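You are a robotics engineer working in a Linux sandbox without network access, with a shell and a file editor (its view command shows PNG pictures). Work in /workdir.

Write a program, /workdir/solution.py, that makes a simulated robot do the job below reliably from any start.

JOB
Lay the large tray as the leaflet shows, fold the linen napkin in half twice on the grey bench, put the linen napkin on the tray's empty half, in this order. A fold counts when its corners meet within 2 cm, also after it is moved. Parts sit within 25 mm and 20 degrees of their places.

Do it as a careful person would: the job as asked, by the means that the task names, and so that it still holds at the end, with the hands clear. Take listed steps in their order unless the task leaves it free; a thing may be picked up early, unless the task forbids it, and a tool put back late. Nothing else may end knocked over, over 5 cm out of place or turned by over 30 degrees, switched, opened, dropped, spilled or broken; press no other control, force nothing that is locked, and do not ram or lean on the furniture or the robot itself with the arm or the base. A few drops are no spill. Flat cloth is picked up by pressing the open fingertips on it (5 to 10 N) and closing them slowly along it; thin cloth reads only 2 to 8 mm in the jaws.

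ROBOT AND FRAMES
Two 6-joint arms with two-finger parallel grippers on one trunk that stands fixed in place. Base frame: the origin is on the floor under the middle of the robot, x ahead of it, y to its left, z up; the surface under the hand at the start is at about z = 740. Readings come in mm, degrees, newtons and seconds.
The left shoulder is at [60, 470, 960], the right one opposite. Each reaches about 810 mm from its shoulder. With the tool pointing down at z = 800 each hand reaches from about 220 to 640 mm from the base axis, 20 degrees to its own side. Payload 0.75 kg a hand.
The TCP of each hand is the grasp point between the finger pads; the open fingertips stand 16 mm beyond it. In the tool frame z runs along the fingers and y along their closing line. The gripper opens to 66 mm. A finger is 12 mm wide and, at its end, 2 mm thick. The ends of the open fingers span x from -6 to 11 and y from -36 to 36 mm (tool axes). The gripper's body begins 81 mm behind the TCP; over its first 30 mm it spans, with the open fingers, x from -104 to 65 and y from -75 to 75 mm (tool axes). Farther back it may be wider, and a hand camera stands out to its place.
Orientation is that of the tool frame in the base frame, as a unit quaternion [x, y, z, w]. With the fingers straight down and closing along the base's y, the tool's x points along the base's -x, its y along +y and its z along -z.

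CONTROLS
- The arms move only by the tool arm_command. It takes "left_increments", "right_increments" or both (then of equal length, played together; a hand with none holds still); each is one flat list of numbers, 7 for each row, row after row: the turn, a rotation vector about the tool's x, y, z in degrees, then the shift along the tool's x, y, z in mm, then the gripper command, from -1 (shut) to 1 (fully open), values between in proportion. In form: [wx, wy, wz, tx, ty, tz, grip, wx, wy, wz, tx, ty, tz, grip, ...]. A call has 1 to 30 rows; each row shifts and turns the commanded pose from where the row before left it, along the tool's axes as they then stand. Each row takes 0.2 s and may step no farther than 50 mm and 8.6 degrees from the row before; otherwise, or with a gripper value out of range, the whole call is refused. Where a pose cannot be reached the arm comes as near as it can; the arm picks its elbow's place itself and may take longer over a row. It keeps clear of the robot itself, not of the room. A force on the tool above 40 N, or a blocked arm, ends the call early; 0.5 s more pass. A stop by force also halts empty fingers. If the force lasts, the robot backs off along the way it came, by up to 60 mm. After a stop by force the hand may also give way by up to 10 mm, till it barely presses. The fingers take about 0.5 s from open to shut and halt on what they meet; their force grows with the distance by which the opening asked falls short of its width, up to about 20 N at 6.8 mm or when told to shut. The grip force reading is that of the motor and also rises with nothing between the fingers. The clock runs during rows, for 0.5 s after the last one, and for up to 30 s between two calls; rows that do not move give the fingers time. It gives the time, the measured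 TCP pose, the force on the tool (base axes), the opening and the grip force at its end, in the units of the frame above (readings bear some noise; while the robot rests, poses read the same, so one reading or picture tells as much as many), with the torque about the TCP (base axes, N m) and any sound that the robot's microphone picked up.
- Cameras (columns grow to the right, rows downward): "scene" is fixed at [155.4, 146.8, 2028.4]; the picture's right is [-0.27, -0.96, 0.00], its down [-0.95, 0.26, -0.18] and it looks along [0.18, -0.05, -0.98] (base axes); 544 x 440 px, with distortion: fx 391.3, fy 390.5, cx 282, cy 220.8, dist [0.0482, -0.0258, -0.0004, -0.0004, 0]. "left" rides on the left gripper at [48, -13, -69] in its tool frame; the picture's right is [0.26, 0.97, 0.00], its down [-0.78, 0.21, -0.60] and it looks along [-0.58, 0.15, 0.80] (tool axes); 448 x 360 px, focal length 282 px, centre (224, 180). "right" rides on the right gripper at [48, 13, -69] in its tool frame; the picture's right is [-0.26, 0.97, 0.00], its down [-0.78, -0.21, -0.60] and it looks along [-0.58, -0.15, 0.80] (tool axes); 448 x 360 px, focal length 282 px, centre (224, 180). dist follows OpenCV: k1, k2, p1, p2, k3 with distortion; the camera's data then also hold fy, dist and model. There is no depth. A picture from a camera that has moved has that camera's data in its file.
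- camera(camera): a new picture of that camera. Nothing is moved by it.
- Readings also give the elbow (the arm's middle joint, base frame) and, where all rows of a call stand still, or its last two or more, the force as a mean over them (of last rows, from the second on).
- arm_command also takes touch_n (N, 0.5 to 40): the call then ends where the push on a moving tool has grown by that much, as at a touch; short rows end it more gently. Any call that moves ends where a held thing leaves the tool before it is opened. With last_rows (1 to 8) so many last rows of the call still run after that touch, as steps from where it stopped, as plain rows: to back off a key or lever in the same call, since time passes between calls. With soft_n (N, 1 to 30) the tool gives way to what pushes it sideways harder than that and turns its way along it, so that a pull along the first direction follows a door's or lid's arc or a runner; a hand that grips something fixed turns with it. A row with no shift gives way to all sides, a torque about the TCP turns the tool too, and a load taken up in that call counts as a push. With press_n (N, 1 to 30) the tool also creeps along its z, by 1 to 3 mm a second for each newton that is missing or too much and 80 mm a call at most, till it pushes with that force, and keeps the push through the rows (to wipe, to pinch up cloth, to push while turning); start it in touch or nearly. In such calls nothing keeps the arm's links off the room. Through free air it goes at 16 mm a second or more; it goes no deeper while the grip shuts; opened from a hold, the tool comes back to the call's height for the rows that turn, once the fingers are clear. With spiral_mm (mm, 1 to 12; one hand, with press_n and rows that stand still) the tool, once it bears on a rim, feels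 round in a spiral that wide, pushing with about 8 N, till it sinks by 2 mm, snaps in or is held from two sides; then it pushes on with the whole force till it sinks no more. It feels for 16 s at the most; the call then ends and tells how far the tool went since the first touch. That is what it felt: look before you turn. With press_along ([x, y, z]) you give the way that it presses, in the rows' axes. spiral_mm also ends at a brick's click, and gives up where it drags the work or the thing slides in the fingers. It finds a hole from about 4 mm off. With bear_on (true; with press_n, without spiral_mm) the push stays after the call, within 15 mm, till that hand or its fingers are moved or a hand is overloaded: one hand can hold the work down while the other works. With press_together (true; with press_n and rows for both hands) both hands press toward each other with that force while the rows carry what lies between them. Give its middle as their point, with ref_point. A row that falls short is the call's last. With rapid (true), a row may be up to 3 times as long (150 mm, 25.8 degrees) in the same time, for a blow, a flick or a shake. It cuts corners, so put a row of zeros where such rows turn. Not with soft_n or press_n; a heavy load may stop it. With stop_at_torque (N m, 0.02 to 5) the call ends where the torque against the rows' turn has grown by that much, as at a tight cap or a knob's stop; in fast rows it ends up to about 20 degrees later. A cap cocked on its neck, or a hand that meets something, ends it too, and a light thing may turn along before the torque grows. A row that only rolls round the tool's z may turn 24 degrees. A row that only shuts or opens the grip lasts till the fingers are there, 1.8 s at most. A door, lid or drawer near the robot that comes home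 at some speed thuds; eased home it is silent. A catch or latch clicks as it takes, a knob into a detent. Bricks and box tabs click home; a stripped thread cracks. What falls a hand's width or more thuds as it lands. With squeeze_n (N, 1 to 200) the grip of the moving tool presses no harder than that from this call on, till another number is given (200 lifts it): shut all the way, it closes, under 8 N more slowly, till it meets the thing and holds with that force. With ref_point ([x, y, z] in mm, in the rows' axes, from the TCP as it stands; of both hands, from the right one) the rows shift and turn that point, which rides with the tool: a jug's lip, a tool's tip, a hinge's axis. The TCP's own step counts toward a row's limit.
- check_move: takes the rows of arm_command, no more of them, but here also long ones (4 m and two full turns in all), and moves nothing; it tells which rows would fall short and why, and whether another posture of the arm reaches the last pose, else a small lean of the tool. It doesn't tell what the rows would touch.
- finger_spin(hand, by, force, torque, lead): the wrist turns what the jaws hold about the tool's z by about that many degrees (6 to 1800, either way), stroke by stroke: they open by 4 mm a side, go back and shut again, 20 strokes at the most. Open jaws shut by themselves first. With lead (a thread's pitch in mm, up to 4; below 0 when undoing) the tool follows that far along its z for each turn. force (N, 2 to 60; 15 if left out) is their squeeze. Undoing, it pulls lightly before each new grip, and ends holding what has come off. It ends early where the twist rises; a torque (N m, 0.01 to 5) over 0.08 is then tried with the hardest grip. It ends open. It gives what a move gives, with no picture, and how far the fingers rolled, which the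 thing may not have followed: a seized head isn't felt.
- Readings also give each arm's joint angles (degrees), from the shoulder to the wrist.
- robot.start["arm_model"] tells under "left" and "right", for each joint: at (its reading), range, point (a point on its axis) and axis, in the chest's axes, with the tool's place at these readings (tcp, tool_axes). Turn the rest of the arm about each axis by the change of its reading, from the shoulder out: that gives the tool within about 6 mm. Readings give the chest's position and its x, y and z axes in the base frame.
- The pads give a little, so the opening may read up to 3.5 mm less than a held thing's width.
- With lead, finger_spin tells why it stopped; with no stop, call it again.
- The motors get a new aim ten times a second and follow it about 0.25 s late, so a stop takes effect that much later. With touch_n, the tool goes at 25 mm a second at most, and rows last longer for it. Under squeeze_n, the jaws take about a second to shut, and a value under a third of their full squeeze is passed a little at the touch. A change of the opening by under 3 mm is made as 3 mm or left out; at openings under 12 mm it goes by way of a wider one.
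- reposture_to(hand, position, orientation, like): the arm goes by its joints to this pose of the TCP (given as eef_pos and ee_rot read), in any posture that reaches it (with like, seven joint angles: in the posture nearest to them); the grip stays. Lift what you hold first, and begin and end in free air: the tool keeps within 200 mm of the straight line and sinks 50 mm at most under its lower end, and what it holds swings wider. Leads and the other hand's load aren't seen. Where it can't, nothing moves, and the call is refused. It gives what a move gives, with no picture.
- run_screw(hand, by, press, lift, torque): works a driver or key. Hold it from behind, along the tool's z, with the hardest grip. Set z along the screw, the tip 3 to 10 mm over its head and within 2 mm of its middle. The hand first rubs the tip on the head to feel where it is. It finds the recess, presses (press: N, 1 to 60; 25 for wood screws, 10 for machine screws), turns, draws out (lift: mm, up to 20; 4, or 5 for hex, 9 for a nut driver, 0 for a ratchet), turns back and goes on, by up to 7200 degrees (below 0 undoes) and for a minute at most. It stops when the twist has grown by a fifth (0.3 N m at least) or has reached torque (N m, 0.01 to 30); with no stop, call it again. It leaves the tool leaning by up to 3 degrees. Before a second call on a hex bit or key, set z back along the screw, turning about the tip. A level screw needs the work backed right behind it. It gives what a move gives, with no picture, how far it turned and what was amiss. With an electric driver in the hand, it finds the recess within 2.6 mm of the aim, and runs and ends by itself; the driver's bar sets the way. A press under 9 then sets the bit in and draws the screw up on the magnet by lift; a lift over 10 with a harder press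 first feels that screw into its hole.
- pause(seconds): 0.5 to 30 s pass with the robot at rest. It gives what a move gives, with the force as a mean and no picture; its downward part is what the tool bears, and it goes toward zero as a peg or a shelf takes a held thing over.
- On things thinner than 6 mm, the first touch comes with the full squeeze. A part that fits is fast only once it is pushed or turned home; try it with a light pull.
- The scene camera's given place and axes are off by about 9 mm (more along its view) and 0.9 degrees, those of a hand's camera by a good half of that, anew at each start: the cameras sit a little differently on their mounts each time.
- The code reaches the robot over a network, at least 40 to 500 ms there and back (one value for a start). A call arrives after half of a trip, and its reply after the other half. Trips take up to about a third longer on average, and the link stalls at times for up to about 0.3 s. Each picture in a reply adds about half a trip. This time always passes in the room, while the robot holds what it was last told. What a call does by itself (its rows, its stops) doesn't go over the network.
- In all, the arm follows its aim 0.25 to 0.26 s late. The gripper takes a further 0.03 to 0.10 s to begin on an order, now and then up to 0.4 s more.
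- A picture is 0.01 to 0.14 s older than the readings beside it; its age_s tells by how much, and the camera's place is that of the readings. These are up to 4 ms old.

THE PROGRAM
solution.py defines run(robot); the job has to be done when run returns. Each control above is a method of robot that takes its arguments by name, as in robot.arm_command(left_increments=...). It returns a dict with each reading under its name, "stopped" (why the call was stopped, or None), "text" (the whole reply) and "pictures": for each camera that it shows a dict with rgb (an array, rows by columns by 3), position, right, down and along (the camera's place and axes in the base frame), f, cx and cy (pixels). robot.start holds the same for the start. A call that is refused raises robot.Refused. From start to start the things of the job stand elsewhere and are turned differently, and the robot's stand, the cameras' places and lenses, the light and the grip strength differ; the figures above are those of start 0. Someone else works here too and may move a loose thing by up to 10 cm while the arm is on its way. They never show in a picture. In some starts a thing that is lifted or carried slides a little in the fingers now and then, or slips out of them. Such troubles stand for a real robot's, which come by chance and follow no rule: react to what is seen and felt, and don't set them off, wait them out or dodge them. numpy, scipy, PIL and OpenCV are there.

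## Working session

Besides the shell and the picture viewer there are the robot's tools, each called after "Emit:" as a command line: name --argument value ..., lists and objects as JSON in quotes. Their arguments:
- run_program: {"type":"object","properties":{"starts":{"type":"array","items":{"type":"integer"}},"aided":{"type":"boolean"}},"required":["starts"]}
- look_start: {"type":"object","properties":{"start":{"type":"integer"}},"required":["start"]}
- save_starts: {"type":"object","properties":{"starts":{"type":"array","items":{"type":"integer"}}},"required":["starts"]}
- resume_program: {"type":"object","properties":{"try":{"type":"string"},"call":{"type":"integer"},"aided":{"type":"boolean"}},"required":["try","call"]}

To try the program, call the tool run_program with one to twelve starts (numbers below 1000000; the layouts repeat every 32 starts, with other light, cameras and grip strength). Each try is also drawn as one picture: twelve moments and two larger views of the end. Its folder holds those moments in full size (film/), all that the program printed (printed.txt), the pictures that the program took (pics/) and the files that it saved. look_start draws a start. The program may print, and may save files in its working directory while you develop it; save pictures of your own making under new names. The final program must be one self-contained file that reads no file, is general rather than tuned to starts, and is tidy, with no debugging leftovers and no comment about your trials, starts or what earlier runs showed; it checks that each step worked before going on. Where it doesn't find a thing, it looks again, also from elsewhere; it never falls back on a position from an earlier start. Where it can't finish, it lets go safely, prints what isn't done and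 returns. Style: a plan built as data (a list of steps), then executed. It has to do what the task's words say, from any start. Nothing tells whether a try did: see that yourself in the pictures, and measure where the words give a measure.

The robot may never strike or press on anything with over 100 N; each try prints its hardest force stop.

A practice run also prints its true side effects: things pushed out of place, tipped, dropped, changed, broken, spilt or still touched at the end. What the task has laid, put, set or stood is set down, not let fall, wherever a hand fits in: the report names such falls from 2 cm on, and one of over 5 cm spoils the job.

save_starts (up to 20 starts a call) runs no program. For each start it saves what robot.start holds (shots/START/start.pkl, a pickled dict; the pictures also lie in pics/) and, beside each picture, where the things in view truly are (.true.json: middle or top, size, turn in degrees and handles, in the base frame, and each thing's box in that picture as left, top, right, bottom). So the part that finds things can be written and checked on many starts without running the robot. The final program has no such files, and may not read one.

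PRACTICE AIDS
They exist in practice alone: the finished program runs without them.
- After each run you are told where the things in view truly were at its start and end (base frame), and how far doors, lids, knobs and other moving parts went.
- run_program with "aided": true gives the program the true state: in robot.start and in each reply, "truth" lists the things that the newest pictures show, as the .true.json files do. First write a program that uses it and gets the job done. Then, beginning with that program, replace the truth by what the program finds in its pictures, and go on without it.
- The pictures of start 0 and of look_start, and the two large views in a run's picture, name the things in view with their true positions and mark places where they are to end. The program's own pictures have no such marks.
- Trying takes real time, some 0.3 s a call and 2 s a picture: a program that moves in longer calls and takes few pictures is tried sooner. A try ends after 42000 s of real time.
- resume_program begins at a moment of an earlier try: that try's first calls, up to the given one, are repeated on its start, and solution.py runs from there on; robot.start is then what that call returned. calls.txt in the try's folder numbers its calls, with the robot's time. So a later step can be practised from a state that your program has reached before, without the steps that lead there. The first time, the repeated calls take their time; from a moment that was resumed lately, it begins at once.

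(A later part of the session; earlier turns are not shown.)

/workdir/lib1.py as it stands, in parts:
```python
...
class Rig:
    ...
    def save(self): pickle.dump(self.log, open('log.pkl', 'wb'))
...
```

```bash
cd /workdir && cat mk.sh && cat expres.py && cat mkres2.py && cat src/f_zdev.py && cat exp.py
```

```text
#!/bin/bash
# mk.sh [exp.py]  -> solution.py with logging;  mk.sh final -> tidy file
cd /workdir
if [ "$1" = final ]; then cat $(ls src/*.py | grep -v zdev) | grep -v '# dev$' > solution.py
else cat src/*.py ${1:-/dev/null} > solution.py; fi
python3 -c "import ast;ast.parse(open('solution.py').read())"

import base64,zlib
STATE=pickle.loads(zlib.decompress(base64.b64decode(b'eJzNmnsglNn/xxl3qaQSbUhXJJEuVnGeUOMSi9w2FLmN2SG5Uy5bCTWUmkpsrSIlRKVSyplILrmtSnRRZqhBSMqt22/M88wsNYzd7/e7v50/nuc85zzneT7nc855f14+nkjBo5eW8bF+YRQlPBKqzirjqVuoaAGJfskqRFOY7WRBZ18vP7REcnP3R0vezl5uFIIQWdDP09WNggdv0eeRRf0I2wNIrm6+FLK0d4CXT4jaVpftvm5qXgEkf09nX1/nEApZYquvm8t2bz9/3wAXf8oRClmIdSeFLOLtit5yhGLCF0XR599GiaZYUpRM+E0EoiiEyWQhV/8QH7fhLjh3LUpsDNoqQOZfSzEzMzP+yvyxDiZ8/pRtsfoymsO/XlOEdXYJQ1Aj4xEKs5ksFODjw7STIE4W9nNxJjn7Mp9LkB79ZMLs75+rL+rnrX1dQM4Poexj3kUWcWcOkOkjCmEuYb6+aOnx5enLqL5YoyDB2dsVa0n2QXR+HSKwW7a5cVoIbw9tTwlYhLUIkzy9PP39KAQJwtRhPxCmsb0gbILbRyHIxuo7sQby0o2KnbGRbUavIy2waz70jLgjXO9H2Pdv/a6d5SFhN1/f7b7cDJGIQs0w2az480ebZ9BWTjGeMrUODtwtj76hVQAOyVcKTpX7Cnrl9M1+mPMeuNrlnqzweAVEZ/j1COdIUjV0N/1ROf0ycF7pUxq99B14mr9GRK+5ESjTcrqNoh5AaZWbh+49LwEsM5jLztmbmzdQI9DVy/cWfHOG35w57ehDfQL8CBSTSWQR5uS5enp7cHmBAPoCmaQTzF9CCOI+/HulS2VdH41mOYlLLxMBdJIMy6uO2T3LuA1ky6Uy6kq6QWTB3K0qJ5JhSYSohkhpG3gh+VXx7pxbMNxj15ze0zS4x+w2v2UiDWrZZXTleJ0DSf6SP3jwtcPh9+xjrgtnbw+SG9d1gXmCtc6v4DFDjdHzPQuEZXDjevTaXQ+9/tmKiu6DIE9XfwJzD3+qHP5VkcU9fD19tjJXtQtzZyOrZIdvTiILoRU8vHQiA3MzA/QpORwsWqmBLiUBZ0+vcfoWLZ+puP9pMFJ7YvHOT9bLqT8oNSyecnAfTw/HD62Jx0sUALnFGccnwW5g4PhC3pR0Cf4R5WJbmt8O7sc+kNSVpkJ5A/Oi0vnNMN0owWkqvhnCQtGfN2Qug1cspFdZdHM8LDg8cgoestVMyGt7gLf/OHYH7e0tmHMXjxjYKTxkxCtRJ+vNS5chWFB52d3UI5Myj1gLXJN0SiKqGNBgFyHiUCgNPspZotDX2QVIGj8Ri3dWgKOWH7UG3YvBjpM6ry3NnEAczlO1cjYd6ibmJdRktgHU7gCykK+nB4ElzQQRQhRBlDMEgtjYxrPVsWp42h3CqCPVkSCPKtPL4ln8BmypIyihlZkBVgfD2RJHUEUr5Zw1d+T2YepGUEcrpxWIW3j5YsJGWPH/rWiENWNLWdt98vzq1n4wN0HnvkTJQ2ihF2F9kUYHA6b6Zlu3T6OeP36IcffsWxDq4fMsdpABI0tsJhffHISGV/q9VvzYATKc5i1bbSmGeF0uc6x81Q6i39zvaVNtAAm06yGJ01DVIeiNo2KCT32avLs4KmW9skRtqW/XtyoGs4yLT8c+a0SfZ2QyiWDMY0sqh6IzXLkFFa7nvIUrssBmb0zZPei0XGWzo0k3zJ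MjHijqKwD77SrU1sQzYN4S6/wNcRXgmvcLWQciHdhsHri97Rod5r6Rz2mhJoLjgVEp0svbsG1FsBt71KhSIaiFZD30nLUZnT2qJXq9cQ3Wbo9urK14RJG1eDUJTnhEACs6j+0H8cepPjriItSDRR+YotQOd864iG8OXY76gTB2P6uy3RYGu0MQk405DsmeTtTLeeKuu2fy9t8SMx0J/Y5SmP3gpgzephu+1rn52mTwCqjRPCMSZN8Gu83MS6t1yoHxliPRacE0sNtZzfU6hQYXnBRKszl8DujinEiNOLYsEQL/3M5BYxsrEBEoeYpoiDzg24ezvq+EDLrNby1w4q1FUQ9Wea61rIXOGxOPSNcz4MuAnEFzfxqMe+HuOL+nC2hpvzlvo1QBT3oAcb7oYmiyVPimv4IeoF+0WlInTYfyxMMh5Rc5WsQUIz8XN29ukYI96ddC5jXXx3UCrYuCDa3UMugZmLDnkboUtSLF6X36YSrUPmuZrHk5DzYG1vjODqmDWMAmMSnAcRhYQyxYIQlPtURVgwmsc7GCtdqM0Gb8RSbUHkJrqGZ8396DrS48osdu0sUKVHbh+yZkAVYAvRexV7izn2NAO+ig9KHYjSzo7+kzEpW5T9YEGJM5nS/ra9aU7QpBwimZpV8pCKpjc6MxdkX1nvvz3zJ7nwvfklrzNhi5Wqj8Suydw6jeAQF4JJiK2a7BcU8Zq8BifoIAV9z/Mg7u/ydDZW1uCTMUT7aEobj+NW40prPiibdPR0PsWOStT/N4rnGHG3lT0m81be7nRt5UPeS3Tr8JkjdRjJ+P718B32xL+n/ruPcx7D30POJb2m1YB2/+URZk+zATmD2vfzLXagqykdgrZLX9KrRaJG009Uc+5OkbhUwHvZnU3NSZ2oXX+8HaiqJAT11FxCt40X59jcdgktznTdT3jcBu8yItgjAd8uJvzI7vENzmbJxLlBV9TBT/KwiOvUOGtTpsgtBQQHJAz4njijHW1bCu+RfXZ5JZ4NTmFhuL3m4wd/aWq/s37QGBX62GpFa1g2pX3C3TdWnQ/GaLwiJzGlz+VlXz0XoabIh2bGgTTANDyY99/XQmBuJsl6B0hbG2rB46yU722NkCi2xr0eu5jqNZHJHENthoFhdBQ924LM521w6d4ajXCtDY1w/SmMfHLpq8cJzd/dhlyYoHlEDk6OABh6rwLcjvstWSYY/HJXK2t7uvbZi85+FZcK3FJSy7rxuoHfvpvR/tKNztPsXFQaADqMumJ4RvPA8Xi+r2e0o3w65d3dmFss2wc0uxrIiDHyi4HGc/TaLj70A523qFyt2k+lY8Ikp4alC9W5lqe49ezzc+l7OttzV3zYjdUAssN1kRWh4zoKt72KFgZjg0m9dKyX7XBVa6RSmvVqsAN/rLQ5/aFoPKuyuk1rQYgKlzN8wamM7cMrqpt1/nckNzIh/zDUTv4QM/88AZERHHvBp3OGyBZK0l5zDqSIEkTh7uzRKzR3Zz2qTkMXUkTuPUyz3pmvm1EBNG4kxO/YX+n961sJGdKMupb2zcUVXvj4kiUY6rdf+4IBIXcLVjhBgakW/G8FdnwdNU5WU7710HvZrCCzP0H8BtjMi+BnIPfHcpDx+6tweou5U4y8B+sC2d4X6uaBoVKsQoemyYiaQf8/so1CeDnGkpdK0qzAUqDl/efQhshXwlLlbRs+pZM0pcwt0bf+57a6/8/q4kBkfqssxo2eVezd9K4ahsBHE5s6/JJKImr4XA6kMNxoBeHT2XTUgDU4Q/BcklnAPe+aInl3zohnNFjWtmeR+HuR/nBadGtkGLnJtGkk0ZcGO4c0O/Hh3IT2pw6lhPhy/nSA1Fu+2BtYF5HVMOsJmeuI6XH1Bix2OmGqJB/cEmTA+NsHoE0z9r1tYkGg7vC4QPTUQQjVhX2qjoEY15OQfNbvRBFtzPGBpF+UQLXr1LTjrEGH4KQpC7p8+eTpiMDJ4MnEHInpDgtbXoCn8kpYIjn3VmWb7phk33Ht6uysqG9x42k4jx7fBQrMBQm2UudDvznnzuVjPIBc9uCNU2w8Zej9zZ+ckg+dRq9dcJ7PBC3DpKHJx4GX5r9fSkDXvxiJ20qVf4BRWk+1SlWtXOCWmd1Fk14RPba+FjR5v0c08YsElmOeOMBw02fsno0O3sAldaBWqPmFfAqKmmV92uFEOvm6KdR82sQYxStovnZDqUHFB2KL76J/oTmsZdEverVLrc6pqhekx78LohYSRh2/S9imVLkDvWZ0IzzApAuK45pG65CoWNsnKTNr1E/8RtZSF/MKoxeMQcneUROG/rJp9v0RGFR8KwezC1GYn8NpFYYWyuH69pHrtAomKF9ZtYi9KN8HoYl9v+E/qV8HiuHYMLRnZkTLXK+w0DBAzVCe+5T/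0jdOor9q1LVogKRuiq0gINy1eN6sqi/LfssbHHH40OYBzKJ9KYz/4fgT669804+XjWVH7hBvo2MsRij7FAf5pF4Voq5Ab6L6a9sRTjmmIv8ltm8ilooqDf+a8BfcwSK3zmb+Xb26Cz4OBLeaFyGK5htblmMxGmy8bSbnzqBLHxz+3U6f3Aa/pJlaUqA0DCe8WnNtEPsG/Oka8Me37qxkvXU+86SiGTWnPWqcxJA+Iv1Py77C/DHE1y04CaB89EO2bHd6Bv9eGwY5x1CTxvvCqyenned1HuL4F+5wgdVwtGvRXphK6W38cPcmhXQ/GlFCHyjGT4ZfepTeGd3SBxlb2L+6kcEE6pkpNWagebdfTJiF42KNsk8POALQ1e/Dz/wHoiDcrEPz9rNvMMCLCqabdZOEHQx1zCMjd9HTLq/MoeNdsPS2FVaqOB78S3oC/KNenOrh0X9DtHgn4PjOqwyJeP4seS+zzz7uzu64NlknD+QYjRtCc4lVBn5HBDUOCSnvHjHubtINob17vBaVBwXZTrABP0B068nFKw9ASQOZOjeaa2HbRREwdShc8DhtTy1EG3Znh+g/TRvcRmOL12QU/icUvY8WpoYHvD38q+s613PRditqYUj6Qe3Ti4XlqZWtR1Yq+S/fjBD7N+T9bqBy0GtaCuQOS+yx8MeGpx/73DYTRYRN4hR2OCvmDMMRuKdgWgnJ6+qHpdMZCsu0GboucAIkrFdzn+wAT9ctOrrlxz8MSWYca3xDEPraNi+asxYzk2HLZAslPyIwWS2MMBdK1fxPpIHND/wKlfVf77+yR2Yp44yKnff2BP3RA7/0H8zKlvL85qCeGAPj9ubND/BwWRKMrVjhFiGOe8s3RbYx0QytzRuE/8MXxgnruipYoGBrJ2SW5Rr4Gf/+g3VCD2wnlFetHU+vfwfMQnjU7aZGrAzsbXx34fBF8stBAt8z5QdW612kHlSpBQn+2XlssAtw1tNiwxgKz1SJzK3RsjpJBqViy6uO3PnIdcxA9fCju/y3nw8+XuapZhoKAvjWOB/iyuDx+xENC+wZiI6KGiUjghDdwbLnbJUT4RrL2d/CKqsxvapRgcC5mVC326OvLiNjOgfJrCyyCxi9D4/YE3+KwWYFg283xcYQs0TF/5vulKClgzLzelxpbBptGFvPzABn1U/4zROXXCdE/ChDMENG+Dgb4qbphG+FmSmERcyrpag12p8XKOssNwIl8a/XfGiVlUFugPoYpHXMmr94lLOTsUdIORmLqFCSTtH5HEsq4ddjxAH3OtrZnrqYj6Q2Abv9H19MZu2KPvFBnmnA8fb7Nv/wHfBrevhd6eepdhrAT0WhlGBzr6d+UiT9LhxXWqaqKXc8GQacYBEuf/IkR93EhxMOBluIFHRyJD0RBpmtbQtbVRBZk7ZCDhZzMhrfuStuhRU3Qt/OnQAxKhmgHPz9Oecc2XBmPe3TLja+8CbreOf5HfWgFD3onJTe4phgW6yTEz7JyA6cOlX2fNoUOh4K3khgu8QR9bErOT9pif9p5OXd7XkrWwtRukHijUft2oiijdnc6MBE8BzebtlTV8dUDpc9+V97YPRoF+LJrbR6xDsMKfoH8Jz0q9c0Af+T63b0nFCuPQvMF3TSvYBUnmHxLy+ZYjQd+66KCDUt9/A/QfdJgozFIIRrJUe1bUyjihG4UH6N/Asaa+rXo2rpv5d7/q8cvFK2avH9V1GPR3pmDmanM8ks8qjAf693D/M9BHH2aGacF4Gf0ur0ER47FAv6H8+WFlrt/SnB2M91XkmtG/eqS+UXHHREH/D9y/BfQxS6aee+xnP6MfbGlXoT9JpQL+GkWDOpVquExrYXzNrsnUzsayVnGkH9LFNHYwdD+D8MrNsf5h4khOadbhIK0pCCPiHFA4WAcIkxfmpZRngrjAgKprwvWwX+jcCx+5Ot4ZfdQO9azdNzRS5r7g9VHN3wN99B0o7WjsxLzrhJJr6/hBDu1qGLSwOEswtBi+8EnXIER0gxU7VFRwLdfAry9nn4S7GUBm4xOB4p/vgXwz1fy4SjoUVt9l2vqJDt8SJxn7rU+CUnlDmYxBxsRAH3MJOrkAA2x9LKP1Mxb4sK9sTuiigU7V/tuMPlfQF0fTGeODPuYuNK/1CqDvaYYKLOLnndHHuivU7xPqJ4QiRq6N1z0WOSM+YZ+OXhSdkLff6YWvlissgYkyJe/MI7uBser+hUJW50DT2kjh575t4Aru9ZdCoRJwib4k+VoWDf5EWmoa+TsNhk0//muLbC40p009+ayn7W+BPmY9LuFXjXv38Mj5ULGCThdl6quqy72x7uMHP8x6qbhpF5Jta0FVAUlVtpIB530+X3QgkgbVU4w9vd52AdciYJ+hXwHmON5Z8JN/MXhxQdN3F7IRiO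4YvOinSIezLrzJbErnCvplw4y/SoB5KB8VyyvGjOXYcL4RyNEZ/Uc4NqCfz4kz2McB/UZOfXXJHblKdgaE+JxTLxSHS4rhgH4zp/5++B17zgeGxNZxQP8fFETimzFBH7PCakX8tUfZT8Aiz054iJILtj7vjbeSrYZ3FJxSQnbTYMStDa9mBDPFUPFm4IDiW3jcdVXEx5ovQOvKqST+119AhlVxb8bcmUi7rdHlX/c2wWLSLJxhGBUkJzSul9vwAUXy3jEBd+S+/4vfFxKHUND/yGshsMTit51YWlwbdVT+hHblbH5aQeyBXKB77fCeyPvdsCwz4rXK7euQcjdesCm5DRYeapASJRVAgmjuTuVmGogRKXU5OJ0OtfbIvBYMOQM+VbdLJVzg0KiYAA8/oF8XYvARiX03VmmKmb4e0z8s40/ahIK+pMAwjYhi+2Ia62oyBvpSXN84wjn58sMSV8jxNPomDPRlefX2fHkHXKSHIuppBJ++lcuQhUtWeUqdGh/0Mdd6Bf54sFokG8xDvn66n94NdUmTgtdtuwPv0xz2HjzTDs+q5b1bqwXhlW2ip340bQaL5uxJykprhtIS+UVqs64Cr7sZBh8OcTL6iwVGioMSL8Mvt3Tk/5aMR5YOzjRufKiC+M6Rb4g2mJDW8YmKxpb/UgullfpMN1UwYH3hAjf/cBp811Uwo6izC3zVfEh+blQBdx1LqtmVUwzzImYelDTRAQP3e3etnk+HYjkatvFneYM+tiSGNPEm4XgFxPea4Ms361+Asn1p2rkrNakk2UyFhQuuQQd1KilhJh1mSMG0BkvaSNDfSWB5A49s2vBtRt/OdpjzDf/hjP5qcR2f1Mf/DdC/9Ur0qkFdKPK6Lps/+bwjumF4gP5JAdbU79+ttT6HuhNx0ZQKkShfN6prQECA2v8BzivYSA==')))
def _init(self, robot):
    self.robot=robot; p=A(robot.start['right_eef_pos']); st=self.st=STATE[min(STATE,key=lambda k:np.linalg.norm(A(k)-p))]
    self.left,self.right=Arm.__new__(Arm),Arm.__new__(Arm); self.left.__dict__.update(st['arms']['left']); self.right.__dict__.update(st['arms']['right'])
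    self.arms=self.left,self.right; self.scene_error=st['scene']; self.reply=robot.start
Rig.__init__=_init
def begin(table): note('VARIANT',{})
def RESUMED(fold, share): return share==1
def goon(table,f):
    rig=table.rig; p=rig.st['plan']; f.angle,f.end,f.end_angle,f.half=p[3],A(p[4:7]),p[7],p[-1]; f.ahead=polar(f.end_angle-90); f.top=f.end-f.ahead*p[-2]+Z*(f.drop+14)
    f.hands={rig.left:A(p[8:11]),rig.right:A(p[11:14])}; table.napkin.folds=1
    poses={a:tip_pose(rig.st['tips'][a.name],f.pose(a,f.end,f.angle,f.hands[a][0])[1]) for a in rig.arms}
    for a in rig.arms: a.push=0.
    f.take(rig,poses) and f.run_through(rig,table.napkin); table.locate(table.napkin)
_make_plan=make_plan
def make_plan(table):
    plan=_make_plan(table)
    return [('fold the napkin in half again',goon,plan[6][2])]
# mkres2.py run:start ... -> expres.py: resume right after the fingers have shut in fold 2
from dv import *
import base64,re,zlib
def nums(s): return [float(x) for x in re.findall(r'-?\d+\.?\d*',s)]
S={}
for a in sys.argv[1:]:
    run,s=a.split(':'); r=f'runs/{run}_start{s}'
    L=pickle.load(open(r+'/log.pkl','rb')); N=open(r+'/notes.txt').read().split('\n'); C=pickle.load(open(r+'/calls.pkl','rb'))
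    laid=[i for i,l in enumerate(L) if l['tag']=='laid'][1]; i=max(k for k in range(laid) if L[k]['tag']=='pinch')
    plan=nums([l for l in N if l.startswith('plan fold')][1])
    calls=[l.split() for l in open(r+'/calls.txt')]; cam=[c for c in calls if c[3]=='camera'][i]; prev=[c for c in calls if int(c[0])<int(cam[0]) and c[3]=='arm_command'][-1]
    k=min(range(len(C)),key=lambda k:abs(C[k]['reply']['time_s']-float(prev[1])))
    k0=max(j for j in range(k) if C[j]['arms']['left']['push']==0)
    tips={n:at_height(tip_of(arm_of(C[k0+1],n).pose),740) for n in ('left','right')}
    S[tuple(np.round(L[i]['arms']['right']['reading'][0]).tolist())]=dict(arms=L[i]['arms'],scene=L[i]['scene_error'],plan=plan,tips=tips)
    print(f'{run}_start{s}',prev[0],prev[1],tips)
open('expres.py','w').write(f'''
import base64,zlib
STATE=pickle.loads(zlib.decompress(base64.b64decode({base64.b64encode(zlib.compress(pickle.dumps(S)))!r})))
def _init(self, robot):
    self.robot=robot; p=A(robot.start['right_eef_pos']); st=self.st=STATE[min(STATE,key=lambda k:np.linalg.norm(A(k)-p))]
    self.left,self.right=Arm.__new__(Arm),Arm.__new__(Arm); self.left.__dict__.update(st['arms']['left']); self.right.__dict__.update(st['arms']['right'])
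    self.arms=self.left,self.right; self.scene_error=st['scene']; self.reply=robot.start
Rig.__init__=_init
def begin(table): note('VARIANT',{{}})
def RESUMED(fold, share): return share==1
def goon(table,f):
    rig=table.rig; p=rig.st['plan']; f.angle,f.end,f.end_angle,f.half=p[3],A(p[4:7]),p[7],p[-1]; f.ahead=polar(f.end_angle-90); f.top=f.end-f.ahead*p[-2]+Z*(f.drop+14)
    f.hands={{rig.left:A(p[8:11]),rig.right:A(p[11:14])}}; table.napkin.folds=1
    poses={{a:tip_pose(rig.st['tips'][a.name],f.pose(a,f.end,f.angle,f.hands[a][0])[1]) for a in rig.arms}}
    for a in rig.arms: a.push=0.
    f.take(rig,poses) and f.run_through(rig,table.napkin); table.locate(table.napkin)
_make_plan=make_plan
def make_plan(table):
    plan=_make_plan(table)
    return [('fold the napkin in half again',goon,plan[6][2])]
''')


import pickle, traceback
np.set_printoptions(precision=1, suppress=True, linewidth=220)
LOG = []; NOTES = []; TAG = ['']; VARIANT = {}; A = np.array
def note(*a):
    NOTES.append(' '.join(str(round(float(x), 2)) if isinstance(x, (float, np.floating)) else str(x).replace('np.float64', '') for x in a))
def thing(truth, name):
    return next((t for t in truth or [] if t['name'] == name), None)
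def _picture(self, name):
    r = self.robot.camera(camera=name); pic = r['pictures'][name]; self.truth = r.get('truth')
    LOG.append(dict(tag=TAG[0], cam=name, pic=pic, truth=self.truth, t=r.get('time_s'), scene_error=self.scene_error.copy(), arms={a.name: copy.deepcopy(a.__dict__) for a in self.arms}))
    note('pic', len(LOG) - 1, name, TAG[0], r.get('time_s'))
    return View(pic)
Rig.picture = _picture
def snap(rig, tag, *cams):
    TAG[0] = tag
    for c in cams: rig.picture(c)
    TAG[0] = ''
def show(rig, tag, *arms):
    for a in arms:
        note(f"{tag} {a.name[0]} t={rig.reply['time_s']} pos {a.pose[0]} lag {a.aim[0] - a.reading[0]} {turn_of(a.aim[1] @ a.reading[1].T)} F {a.force} w {a.width} g {rig.reply[a.name + '_finger_force']} stop {rig.reply['stopped']}")
def dev(main):
    def run(robot):
        try: main(robot)
        except Exception: NOTES.append(traceback.format_exc()); print('CRASH', traceback.format_exc()[-300:])
        pickle.dump(LOG, open('log.pkl', 'wb')); pickle.dump(CALLS, open('calls.pkl', 'wb')); open('notes.txt', 'w').write('\n'.join(NOTES) + '\n')
    return run
def cloth(rig, tag=''):
    t = thing(rig.truth, 'linen napkin')
    if t:
        c = np.array(t['own_corners']); note('  napkin', tag, c.astype(int).tolist(), t['top_z'], t['lies_open'], np.array(t['corners'])[:, :2].astype(int).tolist()); return c
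NAMES = {'tray': 'large wooden tray', 'saucer': 'green saucer', 'cup': 'green cup', 'napkin': 'linen napkin'}
def true_place(truth, name):
    t = thing(truth, NAMES.get(name, name))
    if not t: return None
    c, yaw = A(t['centre']), t.get('yaw', 0.); standing = name == 'sugar sachet' and 80 < t['tilt'] < 100
    if name == 'cup': c = c - polar(yaw) * 16.5
    elif name not in ('saucer', 'napkin'): yaw += 90
    return at_height(c, 740 if standing or name == 'napkin' else t['foot_top_z'][0]), yaw, standing
def report(table, th):
    p = true_place(table.rig.truth, th.name)
    if p: note('ERR', th.name, th.centre - p[0], round(wrap(th.yaw - p[1], th.symmetry)) if th.name not in ('saucer', 'napkin') else '')
    if th.name == 'napkin': cloth(table.rig, 'seen')
def note_pinch(rig, poses, before):
    for arm, pose in poses.items():
        across = pose[1][:, 1] * np.sign(pose[1][:, 1] @ (pose[0] - arm.shoulder))
        note("REL pinch", arm.name[0], "level", *[round(np.degrees(p[1][:, 1] @ across * p[1][2, 1]), 1) for p in (before[arm], arm.pose)], "shift", *[round((tip_of(p) - tip_of(pose)) @ across, 1) for p in (before[arm], arm.pose)], "z", round(tip_of(before[arm])[2] - 740, 1), "F", round(arm.force[2]), "w", arm.width, rig.reply["stopped"])
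def begin(table):
    k = int(abs(table.rig.robot.start['pictures']['scene']['position'][0] * 10)); vary(k); note('VARIANT', VARIANT)
def vary(k): pass
def PROBE(fold, rig): pass
def RESUMED(fold, share): return False
def done(table, name):
    extra = ''
    if 'napkin' in name and 'calib' not in name:
        t = thing(table.rig.truth, 'linen napkin')
        if t:
            c = A(t['own_corners']); d = np.linalg.norm(c[:, None] - c, axis=2)
            extra = np.sort(d, 1)[:, 1].round().tolist() if table.napkin.folds == 1 else round(d.max())
    note('RESULT', name, table.rig.reply['time_s'], extra)
CALLS = []
_send = Rig.send
def _logged(self, rows, **options):
    before = {a.name: a.aim for a in self.arms}; out = _send(self, rows, **options)
    CALLS.append(dict(tag=TAG[0], options=options, reply={k: v for k, v in self.reply.items() if k not in ('pictures', 'text', 'truth')}, arms={a.name: copy.deepcopy(a.__dict__) for a in self.arms}, moved=[a.name for a in rows]))
    if out and 'touch_n' not in options: note('STOP', self.reply['time_s'], out, [(a.name, a.pose[0].round().tolist(), a.force.round().tolist()) for a in rows])
    return out
Rig.send = _logged
def true_spread(rig):
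    t = thing(getattr(rig, 'truth', None), 'linen napkin')
    return t and round(pdist(A(t['own_corners'])).max())
_make_plan = make_plan
def make_plan(table):
    plan = _make_plan(table); first, second = plan[5][2], plan[6][2]
    first.bias, second.insets, second.half = -3, (21, 12), 46
    return plan[:2] + plan[5:8]
```

Emit:
resume_program --try "046_start295" --call 73 --aided true

```text
start 295: the program ran to its end; ended at 214 s after 26 calls; force stops 0; side effects: none; picture: runs/047_start295/film.png
truly, at the start (base frame, mm): green saucer middle [338.0, 184.0, 751.0], turned -86.0 degrees; green cup middle [524.0, 92.0, 771.0], turned -37.0 degrees; sugar sachet middle [629.0, -354.0, 781.0], turned -80.0 degrees; linen napkin middle [450.0, -150.0, 740.0], its own corners [[305.0, -15.0, 740.0], [315.0, -295.0, 740.0], [595.0, -285.0, 740.0], [585.0, -5.0, 740.0]], 100% lying open; grey bench top [610.0, -250.0, 740.0], turned -90.0 degrees; tray's empty half top [440.0, -432.0, 748.0], turned -90.0 degrees; large wooden tray middle [440.0, -515.0, 748.0], turned -90.0 degrees; sugar holder middle [629.0, -354.0, 752.0], turned -80.0 degrees; leaflet middle [781.0, -471.0, 873.0], turned -86.0 degrees
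truly, at the end (base frame, mm): green saucer middle [338.0, 184.0, 751.0], turned -86.0 degrees; green cup middle [524.0, 92.0, 771.0], turned -37.0 degrees; sugar sachet middle [629.0, -354.0, 781.0], turned -80.0 degrees; linen napkin middle [401.0, -60.0, 746.0], its own corners [[326.0, -14.0, 747.0], [343.0, -20.0, 740.0], [349.0, 11.0, 742.0], [346.0, 0.0, 745.0]], 19% lying open; grey bench top [610.0, -250.0, 740.0], turned -90.0 degrees; tray's empty half top [440.0, -432.0, 748.0], turned -90.0 degrees; large wooden tray middle [440.0, -515.0, 748.0], turned -90.0 degrees
```

Emit:
resume_program --try "041_start261" --call 208 --aided true

```text
start 261: the program ran to its end; ended at 490 s after 26 calls; force stops 0; side effects: none; picture: runs/048_start261/film.png
truly, at the start (base frame, mm): green saucer middle [366.0, 334.0, 751.0], turned 16.0 degrees; green cup middle [634.0, 200.0, 771.0], turned 46.0 degrees; sugar sachet middle [581.0, -113.0, 781.0], turned -66.0 degrees; linen napkin middle [400.0, 0.0, 740.0], its own corners [[255.0, 135.0, 740.0], [265.0, -145.0, 740.0], [545.0, -135.0, 740.0], [535.0, 145.0, 740.0]], 100% lying open; grey bench top [560.0, -100.0, 740.0], turned -90.0 degrees; tray's empty half top [390.0, -282.0, 748.0], turned -90.0 degrees; microwave timer dial middle [550.0, 877.0, 1007.0], turned to 0.0 degrees (shut 0.0, open 300.0); large wooden tray middle [390.0, -365.0, 748.0], turned -90.0 degrees; sugar holder middle [581.0, -113.0, 752.0], turned -66.0 degrees
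truly, at the end (base frame, mm): green saucer middle [430.0, -451.0, 759.0], turned 16.0 degrees; green cup middle [417.0, -455.0, 786.0], turned -177.0 degrees; sugar sachet middle [308.0, -450.0, 750.0], turned -1.0 degrees; linen napkin middle [433.0, -1.0, 744.0], its own corners [[384.0, 74.0, 740.0], [379.0, 70.0, 748.0], [380.0, 71.0, 747.0], [384.0, 65.0, 741.0]], 18% lying open; grey bench top [560.0, -100.0, 740.0], turned -90.0 degrees; tray's empty half top [390.0, -282.0, 748.0], turned -90.0 degrees; large wooden tray middle [390.0, -365.0, 748.0], turned -90.0 degrees
truly, parts that move: microwave timer dial turns from 0 (shut) to 300 (open) degrees: 0 at the start, 0 to 0 on the way, 0 at the end
```

```bash
cd /workdir && ls runs | tail -5 && for r in 047_start295 048_start261; do echo == $r; grep -v '^pic' runs/$r/notes.txt | cut -c1-220; done
```

```text
046_start297
046_start298
046_start299
047_start295
048_start261
== 047_start295
VARIANT {}
REL eased 1.8 2.3
REL raised 1.6 2.3
above [2.1 1.2 6.2]
tilts [0.04]
REL pinch l level -0.0 0.0 shift 2.1 1.3 z 1.7 F 17 w 2.0 None
  napkin pinch [[334, 6, 740], [496, 2, 740], [498, 2, 747], [336, 3, 742]] 767.0 0.29 [[314, -115], [513, -109], [498, 2], [334, 6]]
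REL eased 1.9 2.3
REL raised 1.9 2.3
REL up 1.9 2.3 None
REL laid 1.9 2.3 None
  napkin laid [[323, -12, 747], [342, -19, 740], [348, 12, 744], [339, -3, 745]] 773.0 0.16 [[323, -12], [349, -122], [444, -109], [425, 1]]
lean changed left 2 -4.0 [0.6 4.5]
lean changed left 2 -4.0 [1.1 4.1]
lean changed left 2 -8.0 [-0.7  6.1]
see napkin 0.72 [389.4 -52.4 740. ] 6.56
corners [[441.4, 2.1], [314.7, 10.4], [343.2, -115.9], [458.5, -107.9]] [15 16 19 17]
ERR napkin [-11.6   7.1   0. ] 
  napkin seen [[326, -14, 747], [343, -20, 740], [349, 11, 742], [346, 0, 745]] 759.0 0.19 [[326, -14], [348, -118], [461, -103], [444, 4]]
RESULT fold the napkin in half again 209.9 34
== 048_start261
VARIANT {}
REL eased 1.8 2.1
REL raised 1.8 2.1
above [-0.2 -0.7  5. ]
tilts [-0.13]
REL pinch l level 0.1 0.1 shift 1.2 3.7 z 2.6 F 18 w 3.4 None
  napkin pinch [[475, 145, 741], [296, 128, 741], [300, 131, 740], [473, 138, 740]] 767.0 0.31 [[296, 128], [288, 7], [499, 33], [475, 145]]
REL eased 1.9 2.1
REL raised 1.9 2.1
REL up 1.9 2.1 None
REL laid 1.9 2.1 None
  napkin laid [[385, 75, 740], [379, 72, 745], [382, 73, 744], [385, 67, 741]] 769.0 0.16 [[362, -48], [470, -55], [468, 60], [379, 72]]
see napkin 0.74 [428.5   6.  740. ] 0.0
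corners [[485.5, 52.1], [382.0, 69.9], [362.7, -52.3], [490.0, -58.6]] [20 19 19 18]
ERR napkin [-2.9  3.8  0. ] 
  napkin seen [[384, 74, 740], [379, 70, 748], [380, 71, 747], [384, 65, 741]] 757.0 0.18 [[362, -50], [481, -55], [484, 58], [380, 71]]
RESULT fold the napkin in half again 485.5 10
```

Emit:
resume_program --try "039_start207" --call 72 --aided true

```text
start 207: the program ran to its end; ended at 221 s after 26 calls; force stops 0; side effects: none; picture: runs/049_start207/film.png
truly, at the start (base frame, mm): green saucer middle [417.0, 281.0, 751.0], turned 174.0 degrees; green cup middle [701.0, 188.0, 771.0], turned 86.0 degrees; sugar sachet middle [622.0, -116.0, 781.0], turned -87.0 degrees; linen napkin middle [450.0, 50.0, 740.0], its own corners [[305.0, 185.0, 740.0], [315.0, -95.0, 740.0], [595.0, -85.0, 740.0], [585.0, 195.0, 740.0]], 100% lying open; grey bench top [610.0, -50.0, 740.0], turned -90.0 degrees; tray's empty half top [440.0, -232.0, 748.0], turned -90.0 degrees; brass finial middle [400.0, -1040.0, 775.0], turned -90.0 degrees; brass finial middle [450.0, -1040.0, 775.0], turned -90.0 degrees; dark post middle [450.0, -1090.0, 830.0], turned -90.0 degrees
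truly, at the end (base frame, mm): green saucer middle [417.0, 281.0, 751.0], turned 174.0 degrees; green cup middle [701.0, 188.0, 771.0], turned 86.0 degrees; sugar sachet middle [622.0, -116.0, 781.0], turned -87.0 degrees; linen napkin middle [441.0, 65.0, 744.0], its own corners [[407.0, 150.0, 740.0], [419.0, 147.0, 749.0], [423.0, 152.0, 748.0], [399.0, 141.0, 741.0]], 19% lying open; grey bench top [610.0, -50.0, 740.0], turned -90.0 degrees; tray's empty half top [440.0, -232.0, 748.0], turned -90.0 degrees; large wooden tray middle [440.0, -315.0, 748.0], turned -90.0 degrees
```

Emit:
resume_program --try "039_start201" --call 70 --aided true

```text
start 201: the program ran to its end; ended at 246 s after 26 calls; force stops 0; side effects: none; picture: runs/050_start201/film.png
truly, at the start (base frame, mm): green saucer middle [356.0, 323.0, 751.0], turned -86.0 degrees; green cup middle [665.0, 180.0, 771.0], turned -74.0 degrees; sugar sachet middle [629.0, -223.0, 781.0], turned -75.0 degrees; linen napkin middle [442.0, 42.0, 740.0], its own corners [[290.0, 168.0, 740.0], [316.0, -110.0, 740.0], [594.0, -84.0, 740.0], [568.0, 194.0, 740.0]], 100% lying open; grey bench top [610.0, -50.0, 740.0], turned -90.0 degrees; tray's empty half top [440.0, -232.0, 748.0], turned -90.0 degrees; brass finial middle [400.0, -1040.0, 775.0], turned -90.0 degrees; brass finial middle [450.0, -1040.0, 775.0], turned -90.0 degrees; dark post middle [450.0, -1090.0, 830.0], turned -90.0 degrees
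truly, at the end (base frame, mm): green saucer middle [356.0, 323.0, 751.0], turned -86.0 degrees; green cup middle [665.0, 180.0, 771.0], turned -74.0 degrees; sugar sachet middle [629.0, -223.0, 781.0], turned -75.0 degrees; linen napkin middle [429.0, -4.0, 745.0], its own corners [[383.0, 66.0, 740.0], [381.0, 64.0, 749.0], [367.0, 68.0, 745.0], [375.0, 64.0, 743.0]], 19% lying open; grey bench top [610.0, -50.0, 740.0], turned -90.0 degrees; tray's empty half top [440.0, -232.0, 748.0], turned -90.0 degrees; large wooden tray middle [440.0, -315.0, 748.0], turned -90.0 degrees
```

```bash
cd /workdir && for r in 049_start207 050_start201; do echo == $r; grep -v '^pic' runs/$r/notes.txt | cut -c1-220; done; for r in 046_start295 041_start261 039_start207 039_start201; do echo == $r; grep -E 'RESULT|REL (eased|raised|up|laid)' runs/$r/notes.txt | cut -c1-150; done
```

```text
== 049_start207
VARIANT {}
REL eased 1.6 2.2
REL raised 1.6 2.2
above [ 1.  -1.3  4. ]
tilts [-0.15]
REL pinch l level 0.2 0.1 shift 0.8 2.1 z 2.0 F 18 w 3.4 None
  napkin pinch [[476, 169, 741], [302, 140, 741], [311, 151, 740], [480, 160, 740]] 771.0 0.31 [[311, 151], [294, 26], [509, 54], [476, 169]]
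REL eased 1.9 2.2
REL raised 1.9 2.2
REL up 1.9 1.9 None
REL laid 1.9 1.9 None
  napkin laid [[410, 150, 740], [421, 149, 745], [425, 153, 744], [402, 142, 741]] 774.0 0.17 [[359, 47], [461, 4], [488, 112], [410, 150]]
lean changed left 2 -4.0 [2.3 6.4]
see napkin 0.74 [443.4  79.4 740. ] -19.06
corners [[501.4, 106.5], [408.5, 168.4], [361.2, 40.1], [482.8, 4.7]] [16 19 20 20]
ERR napkin [-2.5 14.9  0. ] 
  napkin seen [[407, 150, 740], [419, 147, 749], [423, 152, 748], [399, 141, 741]] 759.0 0.19 [[363, 38], [478, 0], [503, 108], [407, 150]]
RESULT fold the napkin in half again 216.4 27
== 050_start201
VARIANT {}
REL eased 1.7 2.1
REL raised 1.7 2.1
above [ 2.5 -0.9  7.5]
tilts [-0.21]
REL pinch l level 0.2 -0.1 shift 4.2 0.7 z 2.6 F 19 w 1.9 None
  napkin pinch [[498, 159, 741], [335, 121, 741], [327, 127, 740], [501, 160, 740]] 766.0 0.31 [[327, 127], [335, 8], [543, 57], [501, 160]]
REL eased 1.9 2.1
REL raised 1.9 2.1
REL up 1.9 2.1 None
REL laid 1.9 2.1 None
  napkin laid [[384, 66, 744], [379, 65, 749], [367, 70, 747], [377, 64, 745]] 772.0 0.17 [[356, -47], [462, -60], [462, 55], [367, 70]]
see napkin 0.75 [432.2   9.8 740. ] -3.12
corners [[492.4, 52.6], [373.0, 70.5], [364.6, -45.0], [487.4, -56.1]] [20 19 20 12]
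ERR napkin [0.4 9.5 0. ] 
  napkin seen [[383, 66, 740], [381, 64, 749], [367, 68, 745], [375, 64, 743]] 762.0 0.19 [[360, -48], [481, -55], [482, 49], [367, 68]]
RESULT fold the napkin in half again 240.5 17
== 046_start295
RESULT calibrate the arms and the cameras 55.3 
RESULT find the things on the bench 73.2 
REL eased 2.0 1.8
REL up 2.0 1.6 None
REL laid 2.0 1.6 None
RESULT fold the napkin in half 135.6 [1.0, 2.0, 2.0, 1.0]
REL eased 1.8 2.3
REL up 1.6 2.3 None
REL laid 1.6 2.3 None
RESULT fold the napkin in half again 194.7 58
RESULT tips 8.31 true 58
RESULT make the napkin's corners meet 203.4 58
== 041_start261
RESULT calibrate the arms and the cameras 52.3 
RESULT find the things on the bench 82.0 
RESULT set the saucer on the tray 206.0 
RESULT set the cup on the saucer 305.5 
RESULT lay the sugar sachet in front of the saucer 345.5 
REL eased 1.8 1.8
REL up 1.8 1.8 None
REL laid 1.8 1.8 None
RESULT fold the napkin in half 406.8 [10.0, 5.0, 5.0, 10.0]
REL eased 1.8 2.1
REL up 1.8 2.1 None
REL laid 1.8 2.1 None
RESULT fold the napkin in half again 465.3 42
RESULT tips 5.66 true 42
RESULT make the napkin's corners meet 474.3 42
RESULT carry [-6.3  6.8  0. ] -18.64
RESULT put the napkin on the tray's empty half 524.3 47
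RESULT tips 9.84 true 47
RESULT make the napkin's corners meet on the tray 528.3 47
RESULT see that the tray is still laid 536.1 
== 039_start207
RESULT calibrate the arms and the cameras 53.4 
RESULT find the things on the bench 83.1 
REL up 1.6 1.6 None
REL laid 1.6 1.6 None
RESULT fold the napkin in half 138.3 [8.0, 5.0, 5.0, 8.0]
REL up 1.6 1.9 None
REL laid 1.6 1.9 None
RESULT fold the napkin in half again 195.2 49
RESULT tips 16.4 true 49
RESULT tips 37.58 true 45
RESULT tips 23.49 true 25
RESULT tips 20.45 true 22
RESULT make the napkin's corners meet 263.2 22
== 039_start201
RESULT calibrate the arms and the cameras 61.6 
RESULT find the things on the bench 93.0 
REL up 1.5 1.7 None
REL laid 1.5 1.7 None
RESULT fold the napkin in half 156.1 [7.0, 9.0, 9.0, 7.0]
REL up 1.7 2.1 None
REL laid 1.7 2.1 None
RESULT fold the napkin in half again 220.9 43
RESULT tips 16.76 true 43
RESULT tips 16.92 true 43
RESULT make the napkin's corners meet 251.8 43
```

```bash
cd /workdir && cat vw.py; ls runs/047_start295 runs/047_start295/pics runs/047_start295/film; grep '^pic' runs/047_start295/notes.txt
```

```text
# vw.py run|- starts|- cols scale sel...   sel: index, a:b, tag or tag/cam-letter
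from dv import *
run,starts,cols,sc,*sel=sys.argv[1:]; ims=[]
for s,L in logs(None if run=='-' else run):
    if starts!='-' and s not in starts.split(','): continue
    idx=[]
    for q in sel or [':']:
        if ':' in q: a,b=q.split(':'); idx+=list(range(len(L)))[int(a) if a else None:int(b) if b else None]
        elif q.lstrip('-').isdigit(): idx.append(int(q)%len(L))
        else:
            t,c=(q.split('/')+[''])[:2]; idx+=[i for i,l in enumerate(L) if l['tag'].startswith(t) and l['cam'].startswith(c)]
    ims+=[tile(L[i],float(sc),f'{s}:{i}') for i in sorted(set(idx))]
sheet(ims,int(cols),'tmp/a.png')
runs/047_start295:
calls.pkl
calls.txt
film
film.png
log.pkl
notes.txt
pics
printed.txt
solution.py

runs/047_start295/film:
00_0s.png
01_11s.png
02_32s.png
03_48s.png
04_65s.png
05_87s.png
06_104s.png
07_130s.png
08_150s.png
09_176s.png
10_214s.png
11_214s.png

runs/047_start295/pics:
106_left.json
106_left.png
111_left.json
111_left.png
112_right.json
112_right.png
114_right.json
114_right.png
121_right.json
121_right.png
124_scene.json
124_scene.png
pic 0 left pinch None
pic 1 left hang None
pic 2 right hang None
pic 3 right laid None
pic 4 right locate napkin None
pic 5 scene final None
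```

```bash
cd /workdir && python3 - <<'E'
from PIL import Image
import glob
ims=[]
for r in ['047_start295','049_start207']:
    f=sorted(glob.glob(f'runs/{r}/pics/*.png'))
    ims+=[Image.open(x).convert('RGB').resize((448,360)) for x in f[:5] if 'scene' not in x]
W=Image.new('RGB',(448*5,360*2))
for i,m in enumerate(ims): W.paste(m,(448*(i%5),360*(i//5)))
W=W.resize((1900,int(720*1900/2240)))
W.save('tmp/a.png')
E
```

```text
(no output)
```

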